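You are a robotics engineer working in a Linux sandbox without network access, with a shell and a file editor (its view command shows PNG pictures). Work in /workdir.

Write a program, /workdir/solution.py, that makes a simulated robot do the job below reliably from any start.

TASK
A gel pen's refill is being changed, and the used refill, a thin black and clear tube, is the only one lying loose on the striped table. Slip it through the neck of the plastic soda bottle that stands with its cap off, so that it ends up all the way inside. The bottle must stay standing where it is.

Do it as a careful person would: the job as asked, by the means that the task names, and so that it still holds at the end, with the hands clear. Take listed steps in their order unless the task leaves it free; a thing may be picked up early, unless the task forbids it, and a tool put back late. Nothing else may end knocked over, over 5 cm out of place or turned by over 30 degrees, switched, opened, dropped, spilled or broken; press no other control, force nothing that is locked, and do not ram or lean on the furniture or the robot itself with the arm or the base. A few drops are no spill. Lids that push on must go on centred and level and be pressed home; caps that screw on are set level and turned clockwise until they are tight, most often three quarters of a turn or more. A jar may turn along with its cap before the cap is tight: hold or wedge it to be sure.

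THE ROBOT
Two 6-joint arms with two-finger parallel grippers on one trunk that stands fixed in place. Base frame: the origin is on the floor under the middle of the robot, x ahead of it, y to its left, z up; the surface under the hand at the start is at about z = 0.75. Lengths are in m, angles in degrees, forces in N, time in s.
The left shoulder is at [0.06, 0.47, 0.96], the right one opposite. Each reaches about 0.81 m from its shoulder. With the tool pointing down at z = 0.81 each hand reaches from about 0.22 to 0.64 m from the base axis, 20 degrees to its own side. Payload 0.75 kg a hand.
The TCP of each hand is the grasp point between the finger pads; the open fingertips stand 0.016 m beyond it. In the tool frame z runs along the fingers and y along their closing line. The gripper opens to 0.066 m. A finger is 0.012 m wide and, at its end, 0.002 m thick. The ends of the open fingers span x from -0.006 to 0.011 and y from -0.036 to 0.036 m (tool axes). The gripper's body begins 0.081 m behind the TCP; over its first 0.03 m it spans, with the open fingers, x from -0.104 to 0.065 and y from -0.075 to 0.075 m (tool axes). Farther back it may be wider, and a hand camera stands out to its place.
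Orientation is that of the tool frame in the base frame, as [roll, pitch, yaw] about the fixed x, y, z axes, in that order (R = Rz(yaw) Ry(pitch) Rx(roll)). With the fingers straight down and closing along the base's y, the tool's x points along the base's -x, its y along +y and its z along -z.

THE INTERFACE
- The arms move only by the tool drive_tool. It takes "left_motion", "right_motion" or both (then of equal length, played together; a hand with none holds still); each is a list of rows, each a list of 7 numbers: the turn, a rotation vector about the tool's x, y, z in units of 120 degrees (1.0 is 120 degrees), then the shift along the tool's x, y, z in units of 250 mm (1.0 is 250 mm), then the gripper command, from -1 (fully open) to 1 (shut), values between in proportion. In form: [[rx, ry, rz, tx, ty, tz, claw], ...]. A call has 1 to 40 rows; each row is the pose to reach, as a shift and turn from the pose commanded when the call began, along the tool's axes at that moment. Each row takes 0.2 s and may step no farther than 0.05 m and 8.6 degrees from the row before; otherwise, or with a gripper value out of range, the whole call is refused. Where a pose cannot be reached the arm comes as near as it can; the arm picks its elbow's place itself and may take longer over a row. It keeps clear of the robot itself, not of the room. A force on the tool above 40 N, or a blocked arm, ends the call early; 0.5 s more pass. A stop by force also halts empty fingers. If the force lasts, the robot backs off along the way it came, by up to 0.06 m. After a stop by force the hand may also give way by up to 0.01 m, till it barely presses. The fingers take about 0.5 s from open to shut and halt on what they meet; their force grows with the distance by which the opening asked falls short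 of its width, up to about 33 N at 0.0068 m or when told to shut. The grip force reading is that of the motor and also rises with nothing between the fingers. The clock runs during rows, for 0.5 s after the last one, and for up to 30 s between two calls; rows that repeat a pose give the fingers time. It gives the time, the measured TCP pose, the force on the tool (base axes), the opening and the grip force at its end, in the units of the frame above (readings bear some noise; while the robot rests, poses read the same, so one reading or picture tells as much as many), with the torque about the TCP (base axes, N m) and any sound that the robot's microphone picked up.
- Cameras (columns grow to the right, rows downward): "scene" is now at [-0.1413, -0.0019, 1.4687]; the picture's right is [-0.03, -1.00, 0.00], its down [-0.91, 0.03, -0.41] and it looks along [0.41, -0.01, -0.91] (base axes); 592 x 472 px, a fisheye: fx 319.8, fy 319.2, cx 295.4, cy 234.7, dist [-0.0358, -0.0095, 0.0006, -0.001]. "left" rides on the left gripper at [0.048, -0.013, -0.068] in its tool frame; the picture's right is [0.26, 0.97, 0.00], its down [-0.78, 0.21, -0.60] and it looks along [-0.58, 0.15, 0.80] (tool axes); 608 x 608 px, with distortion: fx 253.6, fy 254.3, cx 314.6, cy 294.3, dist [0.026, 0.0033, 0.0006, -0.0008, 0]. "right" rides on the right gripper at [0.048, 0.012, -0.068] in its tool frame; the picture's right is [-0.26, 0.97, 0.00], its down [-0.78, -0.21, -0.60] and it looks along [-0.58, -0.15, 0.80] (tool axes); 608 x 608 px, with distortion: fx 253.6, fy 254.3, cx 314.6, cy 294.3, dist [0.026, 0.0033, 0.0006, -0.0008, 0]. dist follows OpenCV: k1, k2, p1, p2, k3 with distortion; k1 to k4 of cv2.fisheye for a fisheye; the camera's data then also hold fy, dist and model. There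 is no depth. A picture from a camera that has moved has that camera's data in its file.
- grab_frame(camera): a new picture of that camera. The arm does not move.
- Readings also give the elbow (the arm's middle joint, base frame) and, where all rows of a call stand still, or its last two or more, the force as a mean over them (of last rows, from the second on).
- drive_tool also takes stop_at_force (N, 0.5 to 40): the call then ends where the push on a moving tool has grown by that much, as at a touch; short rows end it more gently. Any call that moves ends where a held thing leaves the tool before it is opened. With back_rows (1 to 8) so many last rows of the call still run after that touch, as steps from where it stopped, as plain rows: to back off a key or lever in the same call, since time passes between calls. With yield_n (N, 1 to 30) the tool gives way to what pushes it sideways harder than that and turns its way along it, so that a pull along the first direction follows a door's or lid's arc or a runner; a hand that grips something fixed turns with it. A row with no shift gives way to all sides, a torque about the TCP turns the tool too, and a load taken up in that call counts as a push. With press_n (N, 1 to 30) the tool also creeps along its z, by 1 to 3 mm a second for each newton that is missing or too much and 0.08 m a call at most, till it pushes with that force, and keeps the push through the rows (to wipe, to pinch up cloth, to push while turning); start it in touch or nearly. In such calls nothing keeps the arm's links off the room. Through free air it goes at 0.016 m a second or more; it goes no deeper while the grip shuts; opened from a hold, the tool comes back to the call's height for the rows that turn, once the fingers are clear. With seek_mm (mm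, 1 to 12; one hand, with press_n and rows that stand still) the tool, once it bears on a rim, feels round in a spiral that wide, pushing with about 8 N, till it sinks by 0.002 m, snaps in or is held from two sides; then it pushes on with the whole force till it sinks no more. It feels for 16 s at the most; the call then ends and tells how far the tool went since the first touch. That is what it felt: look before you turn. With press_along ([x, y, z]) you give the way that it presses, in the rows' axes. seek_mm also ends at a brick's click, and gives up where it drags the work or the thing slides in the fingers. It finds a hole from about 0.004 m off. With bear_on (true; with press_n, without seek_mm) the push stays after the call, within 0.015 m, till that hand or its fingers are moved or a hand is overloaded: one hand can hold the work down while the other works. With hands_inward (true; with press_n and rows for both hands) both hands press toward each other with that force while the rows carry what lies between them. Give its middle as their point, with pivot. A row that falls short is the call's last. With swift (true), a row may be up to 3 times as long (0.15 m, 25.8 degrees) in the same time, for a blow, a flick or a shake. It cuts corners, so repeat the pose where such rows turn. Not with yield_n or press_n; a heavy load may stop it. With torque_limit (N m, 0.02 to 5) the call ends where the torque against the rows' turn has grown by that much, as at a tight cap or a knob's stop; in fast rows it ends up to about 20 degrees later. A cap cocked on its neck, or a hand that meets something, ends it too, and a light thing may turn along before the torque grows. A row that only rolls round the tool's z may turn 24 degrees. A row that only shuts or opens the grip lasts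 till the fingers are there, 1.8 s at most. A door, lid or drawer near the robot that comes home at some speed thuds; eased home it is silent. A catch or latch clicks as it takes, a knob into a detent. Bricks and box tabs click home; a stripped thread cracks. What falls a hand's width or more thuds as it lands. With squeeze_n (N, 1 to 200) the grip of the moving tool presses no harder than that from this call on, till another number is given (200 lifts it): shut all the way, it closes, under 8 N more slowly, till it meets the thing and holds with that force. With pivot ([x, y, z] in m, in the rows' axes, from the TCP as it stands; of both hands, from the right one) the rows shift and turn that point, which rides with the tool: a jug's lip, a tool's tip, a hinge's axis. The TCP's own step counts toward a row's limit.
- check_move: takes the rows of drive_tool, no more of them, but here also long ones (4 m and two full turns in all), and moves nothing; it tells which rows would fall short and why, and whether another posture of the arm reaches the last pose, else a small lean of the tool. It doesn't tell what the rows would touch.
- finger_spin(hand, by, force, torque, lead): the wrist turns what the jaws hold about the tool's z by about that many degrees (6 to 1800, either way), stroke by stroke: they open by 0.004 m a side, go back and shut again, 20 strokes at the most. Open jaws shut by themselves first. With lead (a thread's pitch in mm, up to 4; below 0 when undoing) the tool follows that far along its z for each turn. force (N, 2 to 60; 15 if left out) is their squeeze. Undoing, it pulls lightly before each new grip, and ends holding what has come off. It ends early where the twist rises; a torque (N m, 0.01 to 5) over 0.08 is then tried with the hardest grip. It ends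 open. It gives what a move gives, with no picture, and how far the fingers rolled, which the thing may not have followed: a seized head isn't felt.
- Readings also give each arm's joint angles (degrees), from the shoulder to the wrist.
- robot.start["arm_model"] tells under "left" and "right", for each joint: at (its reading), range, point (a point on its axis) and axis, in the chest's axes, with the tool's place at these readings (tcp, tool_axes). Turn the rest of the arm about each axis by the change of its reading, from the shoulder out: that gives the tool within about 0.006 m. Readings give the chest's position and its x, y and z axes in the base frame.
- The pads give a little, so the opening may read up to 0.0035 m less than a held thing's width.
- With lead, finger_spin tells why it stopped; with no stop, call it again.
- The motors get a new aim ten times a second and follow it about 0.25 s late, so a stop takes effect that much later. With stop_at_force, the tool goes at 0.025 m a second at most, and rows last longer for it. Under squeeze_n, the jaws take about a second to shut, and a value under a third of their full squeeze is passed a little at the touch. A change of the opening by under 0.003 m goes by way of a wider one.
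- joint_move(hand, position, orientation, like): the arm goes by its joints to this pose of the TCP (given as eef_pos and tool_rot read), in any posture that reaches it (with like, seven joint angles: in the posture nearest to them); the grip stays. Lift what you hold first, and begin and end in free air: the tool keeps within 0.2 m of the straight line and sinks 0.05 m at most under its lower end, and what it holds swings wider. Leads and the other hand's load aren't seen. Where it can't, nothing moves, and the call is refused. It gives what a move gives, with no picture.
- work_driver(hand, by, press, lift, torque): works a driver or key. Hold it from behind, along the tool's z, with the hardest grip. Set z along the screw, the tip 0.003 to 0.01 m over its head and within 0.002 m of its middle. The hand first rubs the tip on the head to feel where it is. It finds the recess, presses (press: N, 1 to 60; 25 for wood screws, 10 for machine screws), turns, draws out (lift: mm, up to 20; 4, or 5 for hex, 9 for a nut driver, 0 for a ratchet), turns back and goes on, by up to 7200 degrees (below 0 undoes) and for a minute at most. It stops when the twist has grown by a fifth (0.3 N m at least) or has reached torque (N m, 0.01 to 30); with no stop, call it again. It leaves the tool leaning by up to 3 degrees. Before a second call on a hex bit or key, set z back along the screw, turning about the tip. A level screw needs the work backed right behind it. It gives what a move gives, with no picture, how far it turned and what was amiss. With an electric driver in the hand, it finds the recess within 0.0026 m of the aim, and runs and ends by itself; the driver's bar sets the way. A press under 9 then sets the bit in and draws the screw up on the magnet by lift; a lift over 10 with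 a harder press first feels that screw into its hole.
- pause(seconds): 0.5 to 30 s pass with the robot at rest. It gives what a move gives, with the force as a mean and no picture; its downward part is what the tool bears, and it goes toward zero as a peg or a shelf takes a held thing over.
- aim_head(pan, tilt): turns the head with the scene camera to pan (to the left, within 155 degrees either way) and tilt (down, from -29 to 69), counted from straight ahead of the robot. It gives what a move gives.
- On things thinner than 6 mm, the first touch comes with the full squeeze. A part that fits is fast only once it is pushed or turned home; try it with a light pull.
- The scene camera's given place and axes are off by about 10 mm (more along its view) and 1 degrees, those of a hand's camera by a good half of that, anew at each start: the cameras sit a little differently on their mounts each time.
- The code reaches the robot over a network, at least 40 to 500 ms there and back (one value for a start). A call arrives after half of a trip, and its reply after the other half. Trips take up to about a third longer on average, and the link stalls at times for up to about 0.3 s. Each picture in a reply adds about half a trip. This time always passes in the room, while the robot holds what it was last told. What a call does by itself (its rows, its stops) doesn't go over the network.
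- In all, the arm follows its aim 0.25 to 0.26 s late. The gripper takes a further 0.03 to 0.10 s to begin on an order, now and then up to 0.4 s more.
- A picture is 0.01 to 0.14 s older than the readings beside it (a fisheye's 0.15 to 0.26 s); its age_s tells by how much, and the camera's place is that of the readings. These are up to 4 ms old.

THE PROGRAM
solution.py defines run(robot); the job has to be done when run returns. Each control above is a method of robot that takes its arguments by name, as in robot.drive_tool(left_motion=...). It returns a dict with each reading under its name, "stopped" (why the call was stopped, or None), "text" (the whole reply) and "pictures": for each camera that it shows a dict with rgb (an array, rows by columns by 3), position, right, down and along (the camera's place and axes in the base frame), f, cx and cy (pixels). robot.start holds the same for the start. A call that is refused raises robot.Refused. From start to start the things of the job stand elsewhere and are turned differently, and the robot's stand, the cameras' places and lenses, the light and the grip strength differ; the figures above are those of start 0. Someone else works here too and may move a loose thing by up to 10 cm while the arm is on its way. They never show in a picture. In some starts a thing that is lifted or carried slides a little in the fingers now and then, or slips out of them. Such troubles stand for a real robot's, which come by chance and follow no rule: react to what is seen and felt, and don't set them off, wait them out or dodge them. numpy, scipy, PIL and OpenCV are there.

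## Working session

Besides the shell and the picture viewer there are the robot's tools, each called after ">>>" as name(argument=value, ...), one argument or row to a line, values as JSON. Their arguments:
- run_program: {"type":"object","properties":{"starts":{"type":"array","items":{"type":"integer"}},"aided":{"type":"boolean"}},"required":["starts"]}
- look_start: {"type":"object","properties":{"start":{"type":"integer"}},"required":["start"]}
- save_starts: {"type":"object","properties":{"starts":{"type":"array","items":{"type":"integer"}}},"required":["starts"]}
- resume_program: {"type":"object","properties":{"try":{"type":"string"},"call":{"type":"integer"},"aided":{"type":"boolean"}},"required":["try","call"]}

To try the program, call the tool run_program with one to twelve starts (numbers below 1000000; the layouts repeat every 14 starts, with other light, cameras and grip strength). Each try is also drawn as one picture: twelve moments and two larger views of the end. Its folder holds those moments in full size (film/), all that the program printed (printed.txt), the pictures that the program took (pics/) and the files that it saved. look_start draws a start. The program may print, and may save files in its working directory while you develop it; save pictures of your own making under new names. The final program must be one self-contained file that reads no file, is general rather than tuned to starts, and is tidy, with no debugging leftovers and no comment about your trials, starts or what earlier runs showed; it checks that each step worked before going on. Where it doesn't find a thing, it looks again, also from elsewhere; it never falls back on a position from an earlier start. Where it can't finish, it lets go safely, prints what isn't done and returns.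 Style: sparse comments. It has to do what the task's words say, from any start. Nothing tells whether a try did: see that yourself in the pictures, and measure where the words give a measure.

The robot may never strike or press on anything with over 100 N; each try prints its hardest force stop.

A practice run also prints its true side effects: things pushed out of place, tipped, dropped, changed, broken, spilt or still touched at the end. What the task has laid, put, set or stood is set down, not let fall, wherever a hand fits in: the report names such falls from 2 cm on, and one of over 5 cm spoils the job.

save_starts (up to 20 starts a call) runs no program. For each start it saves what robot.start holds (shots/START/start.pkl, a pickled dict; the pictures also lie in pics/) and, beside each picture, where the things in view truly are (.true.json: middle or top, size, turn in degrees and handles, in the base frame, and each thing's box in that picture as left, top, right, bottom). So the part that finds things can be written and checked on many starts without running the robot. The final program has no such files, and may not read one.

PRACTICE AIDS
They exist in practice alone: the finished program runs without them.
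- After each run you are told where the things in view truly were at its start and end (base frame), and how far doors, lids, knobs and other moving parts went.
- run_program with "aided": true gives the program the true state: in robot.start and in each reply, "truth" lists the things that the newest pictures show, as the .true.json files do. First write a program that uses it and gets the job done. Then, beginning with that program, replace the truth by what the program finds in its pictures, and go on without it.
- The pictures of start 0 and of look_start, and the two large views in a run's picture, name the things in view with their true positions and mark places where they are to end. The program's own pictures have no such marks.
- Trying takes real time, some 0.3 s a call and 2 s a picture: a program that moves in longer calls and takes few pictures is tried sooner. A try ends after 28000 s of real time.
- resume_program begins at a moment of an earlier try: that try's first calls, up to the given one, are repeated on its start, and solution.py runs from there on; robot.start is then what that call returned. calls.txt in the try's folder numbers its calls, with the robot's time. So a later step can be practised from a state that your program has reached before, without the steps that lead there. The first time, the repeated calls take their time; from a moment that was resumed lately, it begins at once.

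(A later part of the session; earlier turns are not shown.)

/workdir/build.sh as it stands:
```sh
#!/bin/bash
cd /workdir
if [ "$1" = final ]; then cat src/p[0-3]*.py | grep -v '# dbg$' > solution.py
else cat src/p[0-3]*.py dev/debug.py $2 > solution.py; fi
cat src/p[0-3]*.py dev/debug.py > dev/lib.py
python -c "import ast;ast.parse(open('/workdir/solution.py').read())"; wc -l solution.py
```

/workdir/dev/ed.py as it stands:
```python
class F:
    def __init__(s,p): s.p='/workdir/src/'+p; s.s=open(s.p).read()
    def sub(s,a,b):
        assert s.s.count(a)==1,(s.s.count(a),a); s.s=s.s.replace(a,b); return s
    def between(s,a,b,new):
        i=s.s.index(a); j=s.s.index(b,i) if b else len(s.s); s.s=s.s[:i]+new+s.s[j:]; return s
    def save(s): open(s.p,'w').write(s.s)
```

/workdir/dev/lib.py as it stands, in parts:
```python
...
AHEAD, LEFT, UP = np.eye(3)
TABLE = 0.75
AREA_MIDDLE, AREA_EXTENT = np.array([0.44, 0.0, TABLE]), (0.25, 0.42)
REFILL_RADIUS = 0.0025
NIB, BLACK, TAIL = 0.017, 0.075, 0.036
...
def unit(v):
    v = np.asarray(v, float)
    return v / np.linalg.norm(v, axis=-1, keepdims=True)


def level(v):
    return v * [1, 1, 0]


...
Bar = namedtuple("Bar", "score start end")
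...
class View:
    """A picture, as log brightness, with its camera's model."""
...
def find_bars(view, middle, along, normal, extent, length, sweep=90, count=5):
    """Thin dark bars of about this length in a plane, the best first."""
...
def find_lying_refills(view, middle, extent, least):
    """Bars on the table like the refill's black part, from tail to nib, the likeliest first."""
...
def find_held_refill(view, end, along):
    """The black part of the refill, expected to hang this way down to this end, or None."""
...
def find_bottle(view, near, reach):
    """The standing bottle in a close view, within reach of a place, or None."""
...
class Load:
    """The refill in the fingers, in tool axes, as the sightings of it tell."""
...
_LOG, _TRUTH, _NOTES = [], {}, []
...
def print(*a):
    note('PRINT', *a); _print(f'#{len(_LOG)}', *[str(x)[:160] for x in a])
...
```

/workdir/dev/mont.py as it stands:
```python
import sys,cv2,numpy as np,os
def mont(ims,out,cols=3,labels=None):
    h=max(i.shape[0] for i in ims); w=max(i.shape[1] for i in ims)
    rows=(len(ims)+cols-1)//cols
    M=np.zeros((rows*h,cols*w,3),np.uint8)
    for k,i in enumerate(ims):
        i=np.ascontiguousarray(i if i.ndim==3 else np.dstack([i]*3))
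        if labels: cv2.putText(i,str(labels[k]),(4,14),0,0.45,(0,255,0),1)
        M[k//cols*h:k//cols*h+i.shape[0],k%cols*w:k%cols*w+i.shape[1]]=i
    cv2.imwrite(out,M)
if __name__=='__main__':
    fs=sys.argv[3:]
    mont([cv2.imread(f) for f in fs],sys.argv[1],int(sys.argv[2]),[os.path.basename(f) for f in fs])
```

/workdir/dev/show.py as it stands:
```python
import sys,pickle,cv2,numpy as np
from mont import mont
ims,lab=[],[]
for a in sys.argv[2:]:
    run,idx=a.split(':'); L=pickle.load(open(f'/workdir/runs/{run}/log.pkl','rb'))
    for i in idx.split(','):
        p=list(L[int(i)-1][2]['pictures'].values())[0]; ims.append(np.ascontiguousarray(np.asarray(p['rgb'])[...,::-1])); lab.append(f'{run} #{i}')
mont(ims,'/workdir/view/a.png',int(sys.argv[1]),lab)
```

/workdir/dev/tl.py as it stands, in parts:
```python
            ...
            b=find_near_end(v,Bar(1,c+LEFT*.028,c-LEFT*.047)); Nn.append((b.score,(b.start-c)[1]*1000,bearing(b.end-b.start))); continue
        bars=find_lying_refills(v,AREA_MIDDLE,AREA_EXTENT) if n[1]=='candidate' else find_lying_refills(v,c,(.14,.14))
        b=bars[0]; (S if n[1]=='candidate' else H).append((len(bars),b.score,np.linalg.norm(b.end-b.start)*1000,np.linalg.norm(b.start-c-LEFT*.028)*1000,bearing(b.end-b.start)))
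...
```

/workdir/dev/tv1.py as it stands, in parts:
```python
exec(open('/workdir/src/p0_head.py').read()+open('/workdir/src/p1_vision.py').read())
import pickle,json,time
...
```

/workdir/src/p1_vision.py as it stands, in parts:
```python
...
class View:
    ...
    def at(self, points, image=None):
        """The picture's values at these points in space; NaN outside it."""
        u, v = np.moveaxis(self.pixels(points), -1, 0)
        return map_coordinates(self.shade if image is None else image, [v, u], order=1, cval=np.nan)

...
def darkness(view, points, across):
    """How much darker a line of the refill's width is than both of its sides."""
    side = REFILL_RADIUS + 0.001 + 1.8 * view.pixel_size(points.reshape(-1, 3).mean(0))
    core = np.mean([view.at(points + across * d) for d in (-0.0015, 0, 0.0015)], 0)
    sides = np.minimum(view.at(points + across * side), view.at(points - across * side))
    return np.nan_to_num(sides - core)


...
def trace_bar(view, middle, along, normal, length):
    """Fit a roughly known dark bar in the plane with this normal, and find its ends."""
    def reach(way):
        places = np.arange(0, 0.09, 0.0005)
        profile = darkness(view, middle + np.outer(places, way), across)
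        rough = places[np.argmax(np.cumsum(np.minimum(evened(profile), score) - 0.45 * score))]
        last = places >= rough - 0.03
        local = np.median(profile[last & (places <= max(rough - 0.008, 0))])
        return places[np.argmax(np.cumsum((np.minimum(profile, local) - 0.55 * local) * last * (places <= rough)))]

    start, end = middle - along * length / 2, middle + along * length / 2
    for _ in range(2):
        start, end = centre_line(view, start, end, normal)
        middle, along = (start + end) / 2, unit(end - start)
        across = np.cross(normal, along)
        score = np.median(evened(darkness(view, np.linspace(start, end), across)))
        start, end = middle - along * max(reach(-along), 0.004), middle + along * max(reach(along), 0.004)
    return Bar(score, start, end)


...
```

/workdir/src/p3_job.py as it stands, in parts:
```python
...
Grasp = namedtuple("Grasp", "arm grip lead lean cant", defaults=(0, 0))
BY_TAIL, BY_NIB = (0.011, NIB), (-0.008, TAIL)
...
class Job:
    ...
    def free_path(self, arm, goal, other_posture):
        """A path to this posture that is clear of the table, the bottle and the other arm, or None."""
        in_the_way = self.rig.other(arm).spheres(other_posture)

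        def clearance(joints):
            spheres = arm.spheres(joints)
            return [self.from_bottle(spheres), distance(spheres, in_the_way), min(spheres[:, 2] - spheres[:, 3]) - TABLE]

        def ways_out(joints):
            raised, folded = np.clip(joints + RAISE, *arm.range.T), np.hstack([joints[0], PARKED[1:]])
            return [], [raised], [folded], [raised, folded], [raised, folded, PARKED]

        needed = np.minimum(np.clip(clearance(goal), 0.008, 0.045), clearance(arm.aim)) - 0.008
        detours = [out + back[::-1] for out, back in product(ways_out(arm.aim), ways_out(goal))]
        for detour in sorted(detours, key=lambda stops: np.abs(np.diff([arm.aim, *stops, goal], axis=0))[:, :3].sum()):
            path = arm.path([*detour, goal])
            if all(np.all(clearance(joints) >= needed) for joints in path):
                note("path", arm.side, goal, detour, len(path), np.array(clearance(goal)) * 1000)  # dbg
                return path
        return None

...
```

```bash
cd /workdir/dev && python - <<'E'
from ed import F
F('p3_job.py').sub('''        needed = np.minimum(np.clip''','''        def length(stops):
            return np.abs(np.diff([arm.aim, *stops, goal], axis=0))[:, :3].sum() + len(stops)

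        needed = np.minimum(np.clip''').sub('key=lambda stops: np.abs(np.diff([arm.aim, *stops, goal], axis=0))[:, :3].sum()','key=length').save()
E
cd .. && ./build.sh && cd dev && cat > mk_held.py <<'E'
import pickle,numpy as np,glob
import lib
from lib import *
from builtins import print
from multiprocessing import Pool
def one(d):
    out=[]
    L=pickle.load(open(d+'/log.pkl','rb')); t=L[0][2]['truth']; t=t['things'] if isinstance(t,dict) else t
    B=level(np.array([o for o in t if o['name']=='soda bottle'][0]['centre']))+UP*TABLE
    for n in [l.split() for l in open(d+'/notes.txt')]:
        if len(n)<2 or n[1]!='held': continue
        i=int(n[0][1:])-1; pic=list(L[i][2]['pictures'].values())[0]
        if 'left' in L[i][2]['pictures']: continue
        rd=[r for _,_,r in L[:i+1] if 'left_eef_pos' in r][-1]
        pos=np.array(rd['left_eef_pos']); ax=Rotation.from_euler('xyz',rd['left_tool_rot'],degrees=True).as_matrix()
        v=View(pic); fit=find_bottle(v,B,.14)
        if fit is None: continue
        ld=Load(Grasp(None,*BY_TAIL))
        out.append(dict(name=f'{d[8:]}:{i+1}',pic=pic,place=B+(v.place-fit.foot)@fit.axes,axes=fit.axes.T@v.axes,end=pos+ax@ld.end,along=ax@ld.along))
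    return out
if __name__=='__main__':
    with Pool(8) as p: H=sum(p.map(one,sorted(glob.glob('../runs/00[5-9]_start*'))),[])
    pickle.dump(H,open('held.pkl','wb')); print(len(H))
E
nproc; time python mk_held.py
cat > th.py <<'E'
import pickle,sys,numpy as np
import lib
from lib import *
from builtins import print
R=[]
for o in pickle.load(open('held.pkl','rb')):
    v=View(o['pic']); v.place,v.axes=o['place'],o['axes']
    b=find_held_refill(v,o['end'],o['along'])
    if b is None: print(o['name'],lib._NOTES[-1]); R.append([np.nan]*5); continue
    l=np.linalg.norm(b.end-b.start)*1000
    R.append([b.score,l,*(b.end*1000)])
    if not 60<l<86: print(o['name'],lib._NOTES[-1])
R=np.array(R); print(np.nanpercentile(R[:,:2],[0,5,50,95,100],axis=0).T)
if len(sys.argv)>1: np.save('held_ref.npy',R)
else: print('end diff',np.nanpercentile(np.linalg.norm((R-np.load('held_ref.npy'))[:,2:],axis=1),[50,95,99,100]))
E
time python th.py ref
```

```text
1054 solution.py
2
300
006_start10:44 #0 held ((0.97 60.00 5.37) (0.16 12.50 61.83) (-0.03 8.00 64.88))
006_start3:50 #0 held ((0.89 87.50 11.05) (0.88 88.00 11.06) (0.23 45.00 36.41))
006_start7:35 #0 held ((0.97 59.00 13.74) (0.97 59.00 13.58) (0.47 108.50 49.73))
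006_start8:37 #0 held ((0.91 59.50 12.63) (0.91 59.50 12.58) (0.27 146.00 44.98))
006_start9:35 #0 held ((0.93 59.00 9.39) (0.99 12.00 63.70) (0.72 9.00 63.89))
007_start14007:34 #0 held ((0.99 58.00 13.30) (0.99 58.00 13.14) (0.57 103.00 48.75))
007_start1403:36 #0 held ((0.98 55.00 8.14) (0.40 92.50 50.71) (0.22 16.00 53.25))
007_start15403:35 #0 held ((0.95 59.00 5.76) (0.42 88.00 60.25) (0.78 8.00 65.52))
007_start5603:36 #0 held ((0.88 59.50 8.91) (0.18 59.00 62.92) (0.09 11.50 41.46))
007_start7005:38 #0 held ((0.87 56.00 13.55) (0.10 17.00 33.76) (0.48 9.50 69.40))
007_start9803:35 #0 held ((0.98 58.00 9.33) (0.41 91.00 70.59) (1.00 11.00 70.13))
008_start31:68 #0 held ((0.99 45.00 3.89) (0.56 148.00 106.70) (0.44 107.50 80.47))
008_start31:70 #0 held ((0.99 57.50 12.48) (0.33 31.00 47.91) (-0.23 8.00 43.86))
008_start31:85 #0 held ((0.99 42.00 6.46) (0.49 121.00 92.30) (0.64 145.50 112.10))
008_start31:113 #0 held ((0.94 59.00 8.81) (0.53 147.00 24.14) (0.76 31.50 60.76))
008_start31:147 #0 held ()
008_start31:170 #0 held ()
008_start31:190 #0 held ()
008_start31:213 #0 held ()
008_start31:230 #0 held ()
008_start31:251 #0 held ()
008_start31:277 #0 held ()
008_start31:308 #0 held ()
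008_start31:335 #0 held ()
008_start31:355 #0 held ()
008_start35:33 #0 held ((0.98 55.00 12.28) (0.37 100.50 50.38) (0.01 8.00 72.68))
009_start31:61 #0 held ((0.99 48.00 32.14) (0.60 62.00 30.01) (0.49 152.00 15.14))
009_start31:63 #0 held ((0.95 48.50 30.05) (0.28 38.00 43.22) (0.30 105.00 40.99))
009_start31:66 #0 held ((0.96 52.00 29.15) (0.27 51.00 45.76) (0.46 90.50 9.67))
009_start31:68 #0 held ((0.97 52.00 27.70) (0.64 135.00 39.40) (0.30 25.00 39.73))
009_start31:71 #0 held ((0.98 52.50 29.91) (-0.23 8.00 57.88) (0.56 15.50 50.69))
009_start31:73 #0 held ((0.95 54.00 29.96) (0.59 27.50 20.50) (0.21 27.00 48.43))
009_start31:77 #0 held ((0.94 54.00 32.23) (-0.02 8.00 51.09) (0.04 13.50 39.95))
009_start31:79 #0 held ((0.98 48.50 35.78) (0.03 8.00 51.34) (0.00 8.00 50.32))
009_start37:70 #0 held ((0.80 132.00 20.40) (0.53 134.50 37.44) (0.53 114.00 44.76))
[[ 0.74  0.84  0.97  1.    1.  ]
 [42.   58.   73.   79.   87.5 ]]
real	1m28.780s
user	2m37.040s
sys	0m14.760s

real	0m27.264s
user	0m27.097s
sys	0m0.214s
```

```bash
cd /workdir/dev && sed -i 's/find_lying_refills(v,AREA_MIDDLE,AREA_EXTENT)/find_lying_refills(v,AREA_MIDDLE,AREA_EXTENT,.5)/; s/find_lying_refills(v,c,(.14,.14))/find_lying_refills(v,c,(.14,.14),.6)/' tl.py && python tl.py 2>&1 | head -4 && python - <<'E'
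from ed import F
f=F('p1_vision.py')
f.sub('''        profile = darkness(view, middle + np.outer(places, way), across)
''','''        points = middle + np.outer(places, way)
        core = np.min([view.at(points + across * d) for d in (-0.001, 0, 0.001)], 0)
        profile = darkness(view, points, across) * (core < black + 0.7)
''')
f.sub('''        start, end = middle - along * max(reach(-along)''','''        black = np.median(np.nan_to_num(view.at(np.linspace(start, end))))
        start, end = middle - along * max(reach(-along)''')
f.save()
E
cd .. && ./build.sh && cd dev && python th.py | grep -v _start31 && python tl.py | head -4
```

```text
[[1.0, 1.0, 1.0], [0.65, 0.83, 0.93], [70.0, 72.5, 77.0], [5.43, 14.98, 36.26], [-90.86, -89.76, -88.76]]
[[1.0, 1.0, 1.0], [0.82, 0.97, 0.99], [69.5, 73.0, 81.0], [0.42, 6.77, 13.75], [-94.23, -90.14, -86.35]]
[[0.73, 0.95, 0.99], [17.43, 27.81, 43.93], [-93.89, -90.09, -85.92]]
()
1057 solution.py
005_start0:49 #0 held ((0.98 45.50 31.50) (0.77 120.50 80.77) (0.20 53.00 13.29))
005_start0:51 #0 held ((1.00 50.00 24.54) (0.14 22.00 16.43) (0.20 8.00 30.19))
006_start1:49 #0 held ((0.99 45.50 33.12))
006_start1:51 #0 held ((0.99 24.00 50.09) (-0.09 8.00 51.71))
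006_start10:44 #0 held ((0.97 60.00 5.37) (0.16 12.50 61.83) (-0.03 8.00 64.88))
006_start11:59 #0 held ((1.00 49.00 26.20) (0.93 9.00 38.09) (0.22 14.50 24.07))
006_start12:52 #0 held ((1.00 30.00 48.48) (-0.07 8.00 74.82) (0.06 53.50 43.82))
006_start12:54 #0 held ((1.00 23.00 52.78) (-0.02 8.00 54.61) (0.00 16.50 48.39))
006_start13:51 #0 held ((1.00 24.50 48.24) (-0.08 8.00 62.36) (-0.01 8.00 42.63))
006_start2:56 #0 held ((1.00 27.00 49.61) (-0.02 8.00 52.18) (0.02 17.00 44.14))
006_start3:50 #0 held ((0.89 87.50 11.05) (0.88 88.00 11.06) (0.23 45.00 36.41))
006_start6:53 #0 held ((0.99 40.50 39.47) (-0.02 8.00 53.26) (-0.00 8.00 72.66))
006_start7:35 #0 held ((0.97 59.00 13.74) (0.97 59.00 13.58) (0.47 108.50 49.73))
006_start8:37 #0 held ((0.91 59.50 12.63) (0.91 59.50 12.58) (0.27 146.00 44.98))
006_start9:35 #0 held ((0.93 59.00 9.39) (0.99 12.00 63.70) (0.72 9.00 63.89))
007_start11205:71 #0 held ((1.00 47.50 13.95) (0.03 8.00 73.66) (-0.01 8.00 46.63))
007_start12611:39 #0 held ((0.79 58.00 22.71) (0.30 19.50 35.65) (0.48 12.50 27.40))
007_start14007:34 #0 held ((0.99 58.00 13.30) (0.99 58.00 13.14) (0.57 103.00 48.75))
007_start14007:51 #0 held ((0.99 30.50 50.05) (0.03 45.00 26.87))
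007_start14007:53 #0 held ((1.00 26.50 50.20) (-0.02 8.00 50.30))
007_start1403:36 #0 held ((0.98 55.00 8.14) (0.40 92.50 50.71) (0.22 16.00 53.25))
007_start1403:51 #0 held ((0.99 30.00 53.33) (0.16 13.50 69.02) (0.09 36.00 32.96))
007_start1403:53 #0 held ((1.00 28.50 53.55) (0.07 8.00 35.48) (0.07 24.00 51.80))
007_start15403:35 #0 held ((0.95 59.00 5.76) (0.42 88.00 60.25) (0.78 8.00 65.52))
007_start15403:52 #0 held ((0.99 25.50 55.95) (0.09 48.50 50.01) (0.06 8.00 44.12))
007_start16811:53 #0 held ((0.99 42.50 33.91) (0.91 8.00 39.59) (0.04 57.00 47.97))
007_start4211:58 #0 held ((1.00 24.00 52.31) (0.41 12.00 35.67) (0.08 22.00 48.67))
007_start5603:36 #0 held ((0.88 59.50 8.91) (0.18 59.00 62.92) (0.09 11.50 41.46))
007_start7005:38 #0 held ((0.87 56.00 13.55) (0.10 17.00 33.76) (0.48 9.50 69.40))
007_start9803:35 #0 held ((0.98 58.00 9.33) (0.41 91.00 70.59) (1.00 11.00 70.13))
007_start9803:50 #0 held ((1.00 45.00 38.37) (0.36 60.00 16.46) (0.28 60.00 16.97))
007_start9803:52 #0 held ((0.99 40.00 41.54) (0.00 8.00 43.27) (0.10 10.00 38.74))
008_start35:33 #0 held ((0.98 55.00 12.28) (0.37 100.50 50.38) (0.01 8.00 72.68))
008_start39:62 #0 held ((0.96 45.00 30.82) (-0.09 8.00 63.03) (-0.35 8.00 79.27))
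008_start39:64 #0 held ((0.99 43.00 32.74) (-0.16 8.00 66.19) (0.08 8.00 18.56))
009_start37:70 #0 held ((0.99 55.50 20.65) (0.53 134.50 37.44) (0.53 114.00 44.76))
009_start37:97 #0 held ((0.89 42.50 40.98) (0.09 40.50 50.42) (0.19 25.00 29.86))
009_start39:78 #0 held ((0.99 39.00 37.17) (0.21 10.50 28.60) (0.02 31.50 53.39))
009_start39:80 #0 held ((0.97 31.00 48.66) (0.66 18.00 53.74))
[[ 0.74  0.83  0.98  1.    1.  ]
 [30.5  45.47 72.   77.5  87.5 ]]
end diff [ 0.   27.55 31.36 46.25]
[[1.0, 1.0, 1.0], [0.65, 0.83, 0.93], [70.0, 72.5, 77.0], [5.43, 14.98, 36.26], [-90.86, -89.76, -88.76]]
[[1.0, 1.0, 1.0], [0.82, 0.97, 0.99], [69.5, 73.0, 81.0], [0.42, 6.77, 13.75], [-94.23, -90.14, -86.35]]
[[0.73, 0.95, 0.99], [17.43, 27.81, 43.93], [-93.89, -90.09, -85.92]]
()
```

```bash
cd /workdir/dev && python - <<'E'
from ed import F
f=F('p1_vision.py')
f.sub('''        points = middle + np.outer(places, way)
        core = np.min([view.at(points + across * d) for d in (-0.001, 0, 0.001)], 0)
        profile = darkness(view, points, across) * (core < black + 0.7)
''','''        profile = darkness(view, middle + np.outer(places, way), across)
''')
f.sub('''        black = np.median(np.nan_to_num(view.at(np.linspace(start, end))))
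''','')
f.save()
E
cd .. && ./build.sh dbg dev/inject.py
```

```text
1099 solution.py
```

>>> run_program(
  starts=[33,36],
  aided=true,
)

```text
start 33: the program ran to its end; ended at 173 s after 87 calls; force stops 0; side effects: none; picture: runs/010_start33/film.png
truly, at the start (base frame, m): old refill middle [0.431, 0.036, 0.752], turned 0.0 degrees; soda bottle middle [0.463, -0.203, 0.865], turned 3.0 degrees
truly, at the end (base frame, m): old refill middle [0.462, -0.219, 0.818], turned 69.0 degrees; soda bottle middle [0.463, -0.203, 0.865], turned 3.0 degrees
truly, parts that move: case lid turns from 0 (shut) to 170 (open) degrees: -0 at the start, -0 to -0 on the way, -0 at the end; upper notebook cover turns from 0 (shut) to 178 (open) degrees: -0 at the start, -0 to -0 on the way, -0 at the end; lower notebook cover turns from 0 (shut) to 178 (open) degrees: -0 at the start, -0 to -0 on the way, -0 at the end
#1 mode relay
#57 Setback: the refill was let go but is not seen in the bottle.
#82 Setback: no refill was found within reach.
#88 The refill is in the bottle.
calls 88 pics 26 cpu 26

start 36: the program ran to its end; ended at 316 s after 137 calls; force stops 0; side effects: none; picture: runs/010_start36/film.png
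truly, at the start (base frame, m): old refill middle [0.381, 0.086, 0.752], turned 0.0 degrees; soda bottle middle [0.457, -0.179, 0.865], turned 24.0 degrees; wooden bead middle [0.45, 0.385, 0.771], turned 160.0 degrees; wooden bead middle [0.445, 0.371, 0.771], turned 35.0 degrees; wooden bead middle [0.436, 0.358, 0.771], turned -90.0 degrees; wooden bead middle [0.464, 0.378, 0.771], turned -175.0 degrees; case lid middle [0.484, 0.381, 0.779], turned to -0.0 degrees (shut 0.0, open 170.0); wooden bead middle [0.459, 0.364, 0.771], turned 60.0 degrees; wooden bead middle [0.45, 0.351, 0.771], turned -65.0 degrees; wooden bead middle [0.478, 0.371, 0.771], turned -150.0 degrees; wooden bead middle [0.473, 0.357, 0.771], turned 85.0 degrees; wooden bead middle [0.465, 0.344, 0.771], turned -40.0 degrees; bead case middle [0.484, 0.381, 0.771], turned -117.0 degrees; wooden bead middle [0.492, 0.364, 0.771], turned -125.0 degrees; wooden bead middle [0.479, 0.337, 0.771], turned -14.0 degrees; wooden bead middle [0.488, 0.35, 0.771], turned 109.0 degrees
truly, at the end (base frame, m): old refill middle [0.448, -0.192, 0.818], turned 70.0 degrees; soda bottle middle [0.457, -0.179, 0.865], turned 24.0 degrees; case lid middle [0.484, 0.381, 0.779], turned to -0.0 degrees (shut 0.0, open 170.0); bead case middle [0.484, 0.381, 0.771], turned -117.0 degrees; wooden bead middle [0.492, 0.364, 0.771], turned -125.0 degrees
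truly, parts that move: case lid turns from 0 (shut) to 170 (open) degrees: -0 at the start, -0 to -0 on the way, -0 at the end; binder clip lever turns from 0 (shut) to 38 (open) degrees: -0 at the start, -0 to -0 on the way, -0 at the end; upper notebook cover turns from 0 (shut) to 178 (open) degrees: -0 at the start, -0 to -0 on the way, -0 at the end; lower notebook cover turns from 0 (shut) to 178 (open) degrees: -0 at the start, -0 to -0 on the way, -0 at the end
#1 mode relay
#54 Setback: the refill was let go but is not seen in the bottle.
#94 Setback: no refill was found within reach.
#132 Setback: no refill was found within reach.
#138 The refill is in the bottle.
calls 138 pics 45 cpu 47
```

```bash
cd /workdir && grep -hE "inside|stations|PRINT|candidate|seen" runs/010_start33/notes.txt runs/010_start36/notes.txt | cut -c1-150
```

```text
#1 PRINT mode relay
#4 stations ((80 0.25) (145 0.25))
#9 candidate 0.84 [507.1 406.7 752.5] [575.1 433.3 752.5]
#11 candidate 0.74 [442.3  54.  752.5] [443.1 -20.  752.5]
#14 seen 0.94 [432.5  64.8 752.5] [427.9  -9.6 752.5]
#30 stations ((70 0.28) (125 0.33))
#56 stations ((70 0.28) (125 0.33))
#57 inside 0.05 45.11
#57 PRINT Setback: the refill was let go but is not seen in the bottle.
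#59 stations ((75 0.28) (115 0.28))
#61 inside 0.03 32.09
#64 candidate 0.84 [579.9 433.4 752.5] [507.1 406.8 752.5]
#82 PRINT Setback: no refill was found within reach.
#83 stations ((75 0.25) (130 0.25))
#85 inside 0.62 21.45
#87 inside 0.58 26.56
#88 PRINT The refill is in the bottle.
#1 PRINT mode relay
#4 stations ((80 0.25) (145 0.25))
#9 candidate 0.80 [374.1 107.5 752.5] [374.4  34.5 752.5]
#11 seen 0.95 [380.  120.5 752.5] [381.3  43.6 752.5]
#26 stations ((70 0.28) (130 0.28))
#53 stations ((70 0.28) (130 0.28))
#54 inside 0.05 37.98
#54 PRINT Setback: the refill was let go but is not seen in the bottle.
#56 stations ((90 0.25) (130 0.28))
#58 inside 0.29 23.50
#60 inside 0.05 36.17
#63 candidate 0.63 [ 499.2 -211.1  752.5] [ 433.5 -189.9  752.5]
#65 candidate 0.57 [ 513.6 -219.5  752.5] [ 434.1 -188.   752.5]
#70 candidate 0.69 [ 493.2 -209.1  752.5] [ 431.9 -189.1  752.5]
#72 candidate 0.70 [ 527.2 -226.1  752.5] [ 443.9 -190.8  752.5]
#77 candidate 0.64 [ 509.  -214.8  752.5] [ 429.8 -188.5  752.5]
#85 candidate 0.60 [ 586.3 -370.3  752.5] [ 571.8 -458.1  752.5]
#94 candidate 0.67 [669.5 -95.6 752.5] [676.3 -35.  752.5]
#94 PRINT Setback: no refill was found within reach.
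#95 stations ((70 0.28) (125 0.28))
#97 inside 0.05 35.18
#100 candidate 0.69 [ 508.7 -217.9  752.5] [ 445.2 -191.   752.5]
#107 candidate 0.65 [ 514.7 -218.8  752.5] [ 447.5 -191.5  752.5]
#109 candidate 0.62 [ 497.2 -208.7  752.5] [ 428.9 -189.4  752.5]
#117 candidate 0.61 [ 586.1 -370.8  752.5] [ 571.9 -459.2  752.5]
#123 candidate 0.57 [636.6 386.7 752.5] [553.  354.9 752.5]
#129 candidate 0.69 [670.  -94.3 752.5] [676.  -34.6 752.5]
#129 candidate 0.59 [651.6 401.6 752.5] [644.9 463.3 752.5]
#132 PRINT Setback: no refill was found within reach.
#133 stations ((100 0.25) (155 0.25))
#135 inside 0.66 25.30
#137 inside 0.62 26.35
#138 PRINT The refill is in the bottle.
```

```bash
cd /workdir/dev && python show.py 2 010_start33:57,9 010_start36:54,63
```

```text
(no output)
```

View /workdir/view/a.png

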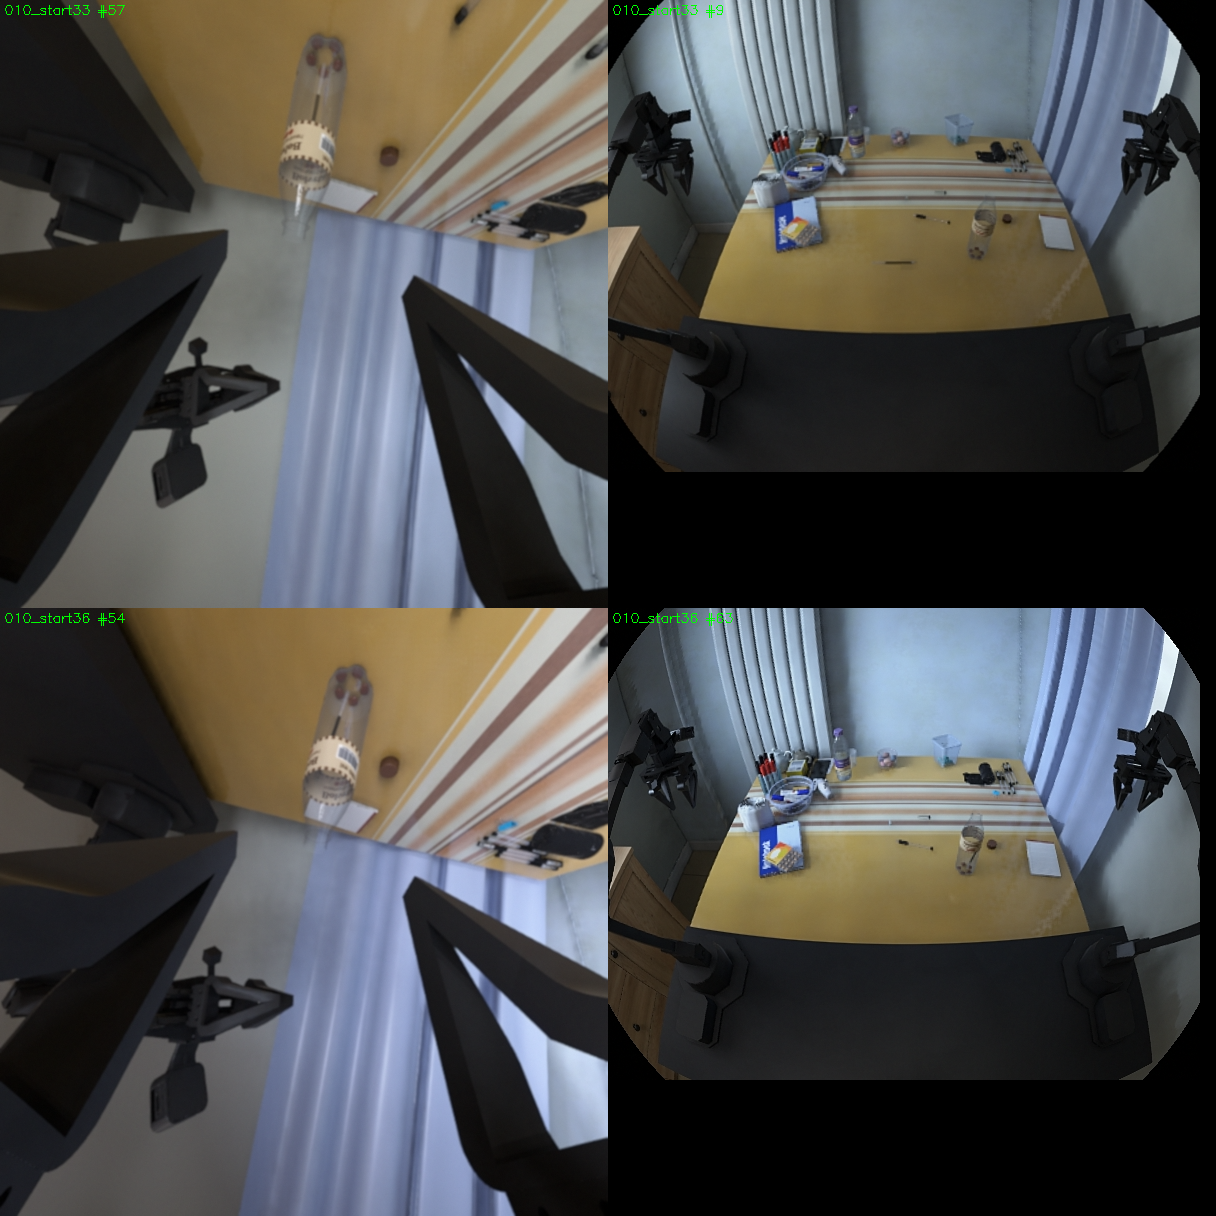

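```bash
cd /workdir/dev && cat > t1.py <<'E'
import pickle,sys,numpy as np
import lib
from lib import *
from builtins import print
L=pickle.load(open('../runs/010_start33/log.pkl','rb'))
for i in (9,11):
    p=list(L[i-1][2]['pictures'].values())[0]; v=View(p)
    for b in find_bars(v, level(AREA_MIDDLE) + UP * (TABLE + REFILL_RADIUS), AHEAD, UP, AREA_EXTENT, 0.9 * BLACK, count=8):
        print(i,round(b.score,2),b.start*1000,b.end*1000,np.linalg.norm(b.end-b.start)*1000)
    if i==9:
        cv2.imwrite('../view/a.png',cv2.resize(np.asarray(p['rgb'])[185:285,150:330,::-1],None,fx=6,fy=6,interpolation=cv2.INTER_CUBIC))
E
python t1.py; cat ti.py
```

```text
9 0.74 [442.27  54.   752.5 ] [443.08 -20.   752.5 ] 74.0
9 0.47 [592.28 271.8  752.5 ] [706.06 306.66 752.5 ] 118.99999999999997
9 0.91 [628.3  -70.34 752.5 ] [638.39 -41.56 752.5 ] 30.50000000000002
9 0.46 [507.41 346.78 752.5 ] [538.15 385.58 752.5 ] 49.5000000000001
9 0.84 [507.09 406.71 752.5 ] [575.07 433.32 752.5 ] 73.0
9 0.42 [507.62 346.32 752.5 ] [544.21 396.37 752.5 ] 62.000000000000064
9 0.23 [531.18 254.86 752.5 ] [654.39 287.65 752.5 ] 127.5
9 0.24 [497.06 332.56 752.5 ] [516.84 279.63 752.5 ] 56.49999999999999
11 0.89 [442.29   0.93 752.5 ] [446.87 -91.96 752.5 ] 93.0
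11 0.46 [573.48 260.97 752.5 ] [712.44 324.98 752.5 ] 153.00000000000006
11 0.46 [573.63 261.21 752.5 ] [712.74 324.92 752.5 ] 153.0
11 0.22 [468.49 164.69 752.5 ] [493.73 259.9  752.5 ] 98.49999999999996
11 0.15 [478.78 321.44 752.5 ] [502.14 366.78 752.5 ] 51.00000000000004
11 0.31 [ 239.84 -146.2   752.5 ] [ 312.86 -222.34  752.5 ] 105.50000000000001
11 0.13 [547.96 384.2  752.5 ] [584.01 370.7  752.5 ] 38.499999999999915
11 0.02 [488.51 400.72 752.5 ] [500.7  405.24 752.5 ] 12.999999999999938
from lib import *
import pickle,lib
from mont import mont
from builtins import print
I=[]
for o in pickle.load(open('bench.pkl','rb')):
    v=View(o['pic']); fit=BottleFit(*max(o['fits'],key=lambda x:x[0]+x[1][0])[1]); B=o['B']
    v.place,v.axes=B+(v.place-fit.foot)@fit.axes,fit.axes.T@v.axes
    r=shows_refill_inside(v,B); x=[float(k) for k in lib._NOTES[-1].replace('(',' ').replace(')',' ').split()[2:3]] or [0]
    u,w=v.pixels(B+UP*0.07).astype(int)
    I.append((o['kind']=='inside',r,x[0],cv2.resize(np.asarray(o['pic']['rgb'])[w-55:w+45,u-35:u+35,::-1],None,fx=2.5,fy=2.5)))
for k in (0,1): print('inside' if k else 'empty',np.percentile([(float(i[1]),i[2]) for i in I if i[0]==k],[0,5,50,95,100],axis=0).T.round(2).tolist())
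E=sorted([i for i in I if not i[0]],key=lambda i:-i[1]-i[2])[:4]+sorted([i for i in I if i[0]],key=lambda i:i[2])[:4]
mont([e[3] for e in E],'../view/a.png',8,[e[2] for e in E])
```

View /workdir/view/a.png

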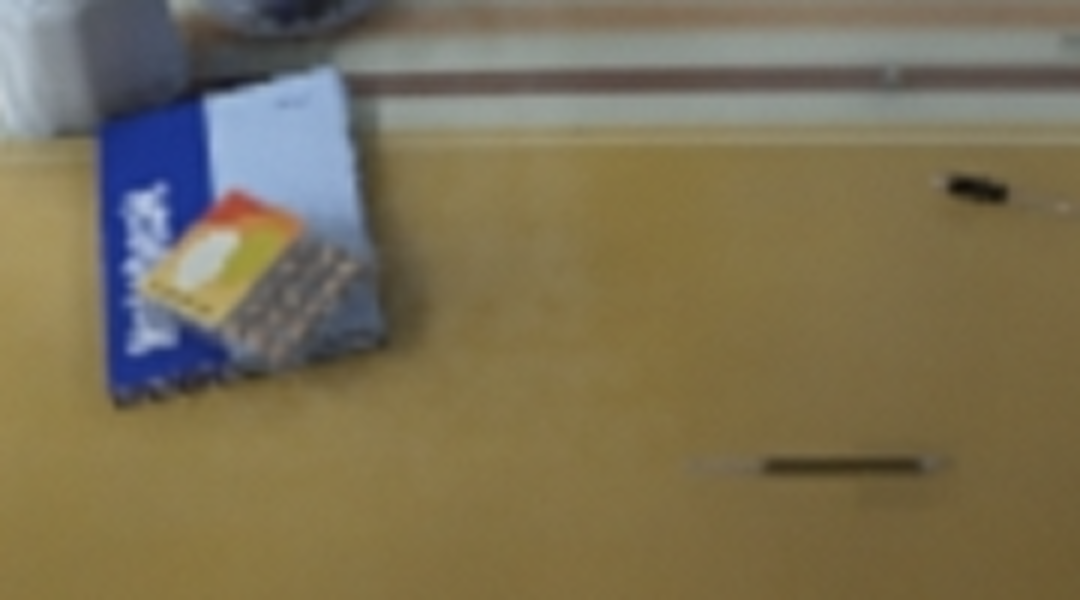

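```bash
cd /workdir/dev && cat > mk_ly.py <<'E'
import pickle,numpy as np,glob
import lib
from lib import *
from builtins import print
from multiprocessing import Pool
def one(d):
    out=[]
    L=pickle.load(open(d+'/log.pkl','rb')); c=None
    seen={int(l.split()[0][1:])-1 for l in open(d+'/notes.txt') if l.split()[1:2]==['seen']}
    tips={int(l.split()[0][1:])-1 for l in open(d+'/notes.txt') if l.split()[1:2]==['tips']}
    near={int(l.split()[0][1:])-1 for l in open(d+'/notes.txt') if l.split()[1:2]==['near']}
    ns=0
    for i,(n,k,r) in enumerate(L):
        t=r.get('truth') or []; t=t['things'] if isinstance(t,dict) else t
        for o in t:
            if o['name']=='old refill': c=np.array(o['centre'])
        if n!='grab_frame': continue
        pic=list(r['pictures'].values())[0]; v=View(pic)
        if k['camera']=='scene':
            ns+=1
            if ns==2: continue
            bars=find_lying_refills(v,AREA_MIDDLE,AREA_EXTENT,.4)
        elif i in seen: bars=find_lying_refills(v,c,(.14,.14),.4)
        elif i in tips-near: bars=find_lying_refills(v,AREA_MIDDLE,AREA_EXTENT,.4)
        else: continue
        for b in bars: out.append(dict(name=f'{d[8:]}:{i+1}',cam=k['camera'],pic=pic,bar=tuple(b),true=np.linalg.norm((b.start+b.end)/2-c)<.05))
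    return out
if __name__=='__main__':
    with Pool(2) as p: H=sum(p.map(one,sorted(glob.glob('../runs/00[5-9]_start*')+glob.glob('../runs/010_start*'))),[])
    pickle.dump(H,open('ly.pkl','wb')); print(len(H))
E
time python mk_ly.py
cat > tc.py <<'E'
import pickle,numpy as np
from lib import *
from builtins import print
def clutter(view,bar):
    across=np.cross(UP,unit(bar.end-bar.start))
    beside=np.vstack([np.linspace(bar.start,bar.end,12)+across*d for d in (-.03,-.02,-.01,.01,.02,.03)])
    colours=np.array([view.at(beside,view.colour[...,c]) for c in range(3)]).T
    return np.nanmedian(np.linalg.norm(colours-np.nanmedian(colours,0),axis=1))
def clutter2(view,bar):
    across=np.cross(UP,unit(bar.end-bar.start))
    beside=np.vstack([np.linspace(bar.start,bar.end,12)+across*d for d in (-.03,-.02,-.01,.01,.02,.03)])
    return np.nanmedian(view.at(beside,view.colour[...,0]-view.colour[...,2]))
R=[(o['true'],o['cam']=='scene',clutter(View(o['pic']),Bar(*o['bar'])),clutter2(View(o['pic']),Bar(*o['bar'])),o['bar'][0],o['name'],(o['bar'][1][:2]*1000).round()) for o in pickle.load(open('ly.pkl','rb'))]
for s in (1,0):
    print('true',s,np.percentile([r[2:4] for r in R if r[0] and r[1]==s],[0,50,95,100],axis=0).T)
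for r in sorted(R,key=lambda r:r[2]):
    if not r[0] or r[2]>.15: print(int(r[0]),int(r[1]),'%.2f %.2f %.2f'%r[2:5],*r[5:])
E
python tc.py
```

```text
202
true 1 [[0.02 0.04 0.07 0.09]
 [0.23 0.44 0.62 0.74]]
true 0 [[0.04 0.11 0.21 0.28]
 [0.31 0.58 0.66 0.68]]
0 0 0.00 0.00 0.94 010_start36:88 [562.  67.]
0 0 0.02 0.00 0.93 010_start36:120 [563.  66.]
0 0 0.06 -0.08 0.44 007_start15403:12 [352. 140.]
0 0 0.06 -0.09 0.42 007_start15403:12 [353. 139.]
0 0 0.07 0.03 0.53 009_start31:39 [311.  78.]
0 0 0.08 0.03 0.52 009_start31:39 [311.  78.]
0 1 0.10 0.33 0.40 008_start39:5 [ 474. -129.]
0 1 0.10 0.33 0.40 009_start39:5 [ 474. -129.]
0 0 0.12 0.47 0.47 008_start37:241 [ 572. -128.]
0 0 0.12 0.45 0.44 008_start37:69 [ 573. -131.]
0 1 0.14 0.28 0.65 010_start36:107 [ 515. -219.]
0 1 0.14 0.37 0.46 010_start33:69 [ 469. -226.]
1 0 0.15 0.45 0.95 007_start9803:12 [431. 114.]
0 1 0.16 0.28 0.69 010_start36:100 [ 509. -218.]
0 0 0.16 0.37 0.49 008_start35:11 [539. 178.]
1 0 0.16 0.37 0.98 006_start1:11 [334. 116.]
1 0 0.16 0.58 0.96 005_start0:11 [332. 118.]
0 1 0.16 0.28 0.64 010_start36:77 [ 509. -215.]
0 1 0.16 0.26 0.63 010_start36:63 [ 499. -211.]
0 1 0.16 0.28 0.70 010_start36:70 [ 527. -226.]
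0 1 0.16 0.27 0.62 010_start36:107 [ 497. -209.]
1 0 0.16 0.53 0.97 007_start11205:11 [425.  63.]
1 0 0.16 0.44 0.82 007_start15403:12 [438. 111.]
0 1 0.17 0.24 0.69 010_start36:70 [ 493. -209.]
0 0 0.17 0.10 0.48 007_start15403:12 [591. 183.]
0 1 0.18 0.27 0.57 010_start36:63 [ 514. -219.]
0 0 0.18 0.38 0.40 006_start9:11 [560. 237.]
1 0 0.18 0.56 0.92 007_start2805:11 [425.  70.]
1 0 0.18 0.45 0.94 008_start31:12 [437. 112.]
0 1 0.18 -0.28 0.42 006_start1:4 [678. 391.]
1 0 0.19 0.44 0.93 009_start31:12 [437. 112.]
0 0 0.19 0.03 0.41 010_start33:79 [502. 349.]
1 0 0.19 0.48 0.95 006_start12:12 [376. 109.]
0 0 0.20 0.15 0.44 006_start11:12 [553. 190.]
1 0 0.21 0.48 0.87 008_start31:38 [412. 252.]
0 0 0.21 0.22 0.44 006_start2:14 [512. 259.]
1 0 0.23 0.31 0.99 007_start16811:12 [435. 112.]
0 0 0.23 -0.07 0.47 010_start36:132 [609. 339.]
1 0 0.23 0.37 0.98 007_start4211:12 [439. 113.]
0 0 0.26 0.20 0.73 010_start36:88 [680. -73.]
0 1 0.27 0.25 0.43 010_start36:70 [425. 367.]
0 1 0.27 0.18 0.84 010_start33:64 [580. 433.]
1 0 0.28 0.56 0.87 009_start31:39 [416.  58.]
0 1 0.28 0.26 0.42 008_start37:285 [483. 443.]
0 0 0.28 0.19 0.66 010_start36:94 [681. -90.]
0 0 0.28 0.20 0.69 010_start36:129 [687. -28.]
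0 0 0.33 0.32 0.44 010_start33:79 [491. 345.]
0 0 0.35 0.14 0.64 008_start37:194 [ 610. -319.]
0 0 0.36 0.14 0.64 008_start37:120 [ 610. -319.]
0 1 0.36 -0.20 0.50 010_start36:77 [539. 320.]
0 0 0.37 0.14 0.65 008_start37:48 [ 609. -318.]
0 0 0.37 0.12 0.61 010_start36:117 [ 590. -370.]
0 0 0.37 0.14 0.63 008_start37:72 [ 610. -319.]
0 0 0.38 0.10 0.60 010_start36:85 [ 590. -370.]
0 0 0.39 0.15 0.63 008_start37:72 [ 610. -319.]
0 0 0.39 0.16 0.65 008_start37:146 [ 590. -407.]
0 0 0.39 -0.06 0.62 010_start36:102 [ 711. -191.]
0 0 0.39 0.16 0.64 008_start37:244 [ 609. -318.]
0 0 0.40 0.16 0.63 008_start37:96 [ 610. -320.]
0 0 0.40 0.15 0.62 008_start37:170 [ 610. -319.]
0 0 0.41 0.17 0.65 008_start37:292 [ 610. -320.]
0 0 0.43 0.17 0.64 008_start37:268 [ 610. -320.]
0 0 0.43 0.18 0.63 008_start37:218 [ 609. -319.]
0 1 0.50 -0.24 0.54 010_start36:63 [644. 454.]
0 1 0.52 -0.35 0.47 007_start14007:4 [651. 418.]
0 1 0.53 -0.24 0.56 010_start36:4 [644. 454.]
0 1 0.53 -0.11 0.44 010_start33:69 [549. 387.]
0 0 0.58 -0.12 0.57 010_start36:123 [636. 387.]
0 1 0.59 -0.03 0.49 010_start36:63 [466. 424.]
0 1 0.59 -0.05 0.49 010_start36:4 [466. 424.]
0 0 0.61 -0.06 0.55 010_start36:74 [ 728. -197.]
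0 1 0.70 -0.27 0.41 007_start7005:4 [522. 421.]
real	1m22.373s
user	2m32.732s
sys	0m4.308s
```

```bash
cd /workdir/dev && python show.py 2 010_start36:88 009_start31:39
```

```text
(no output)
```

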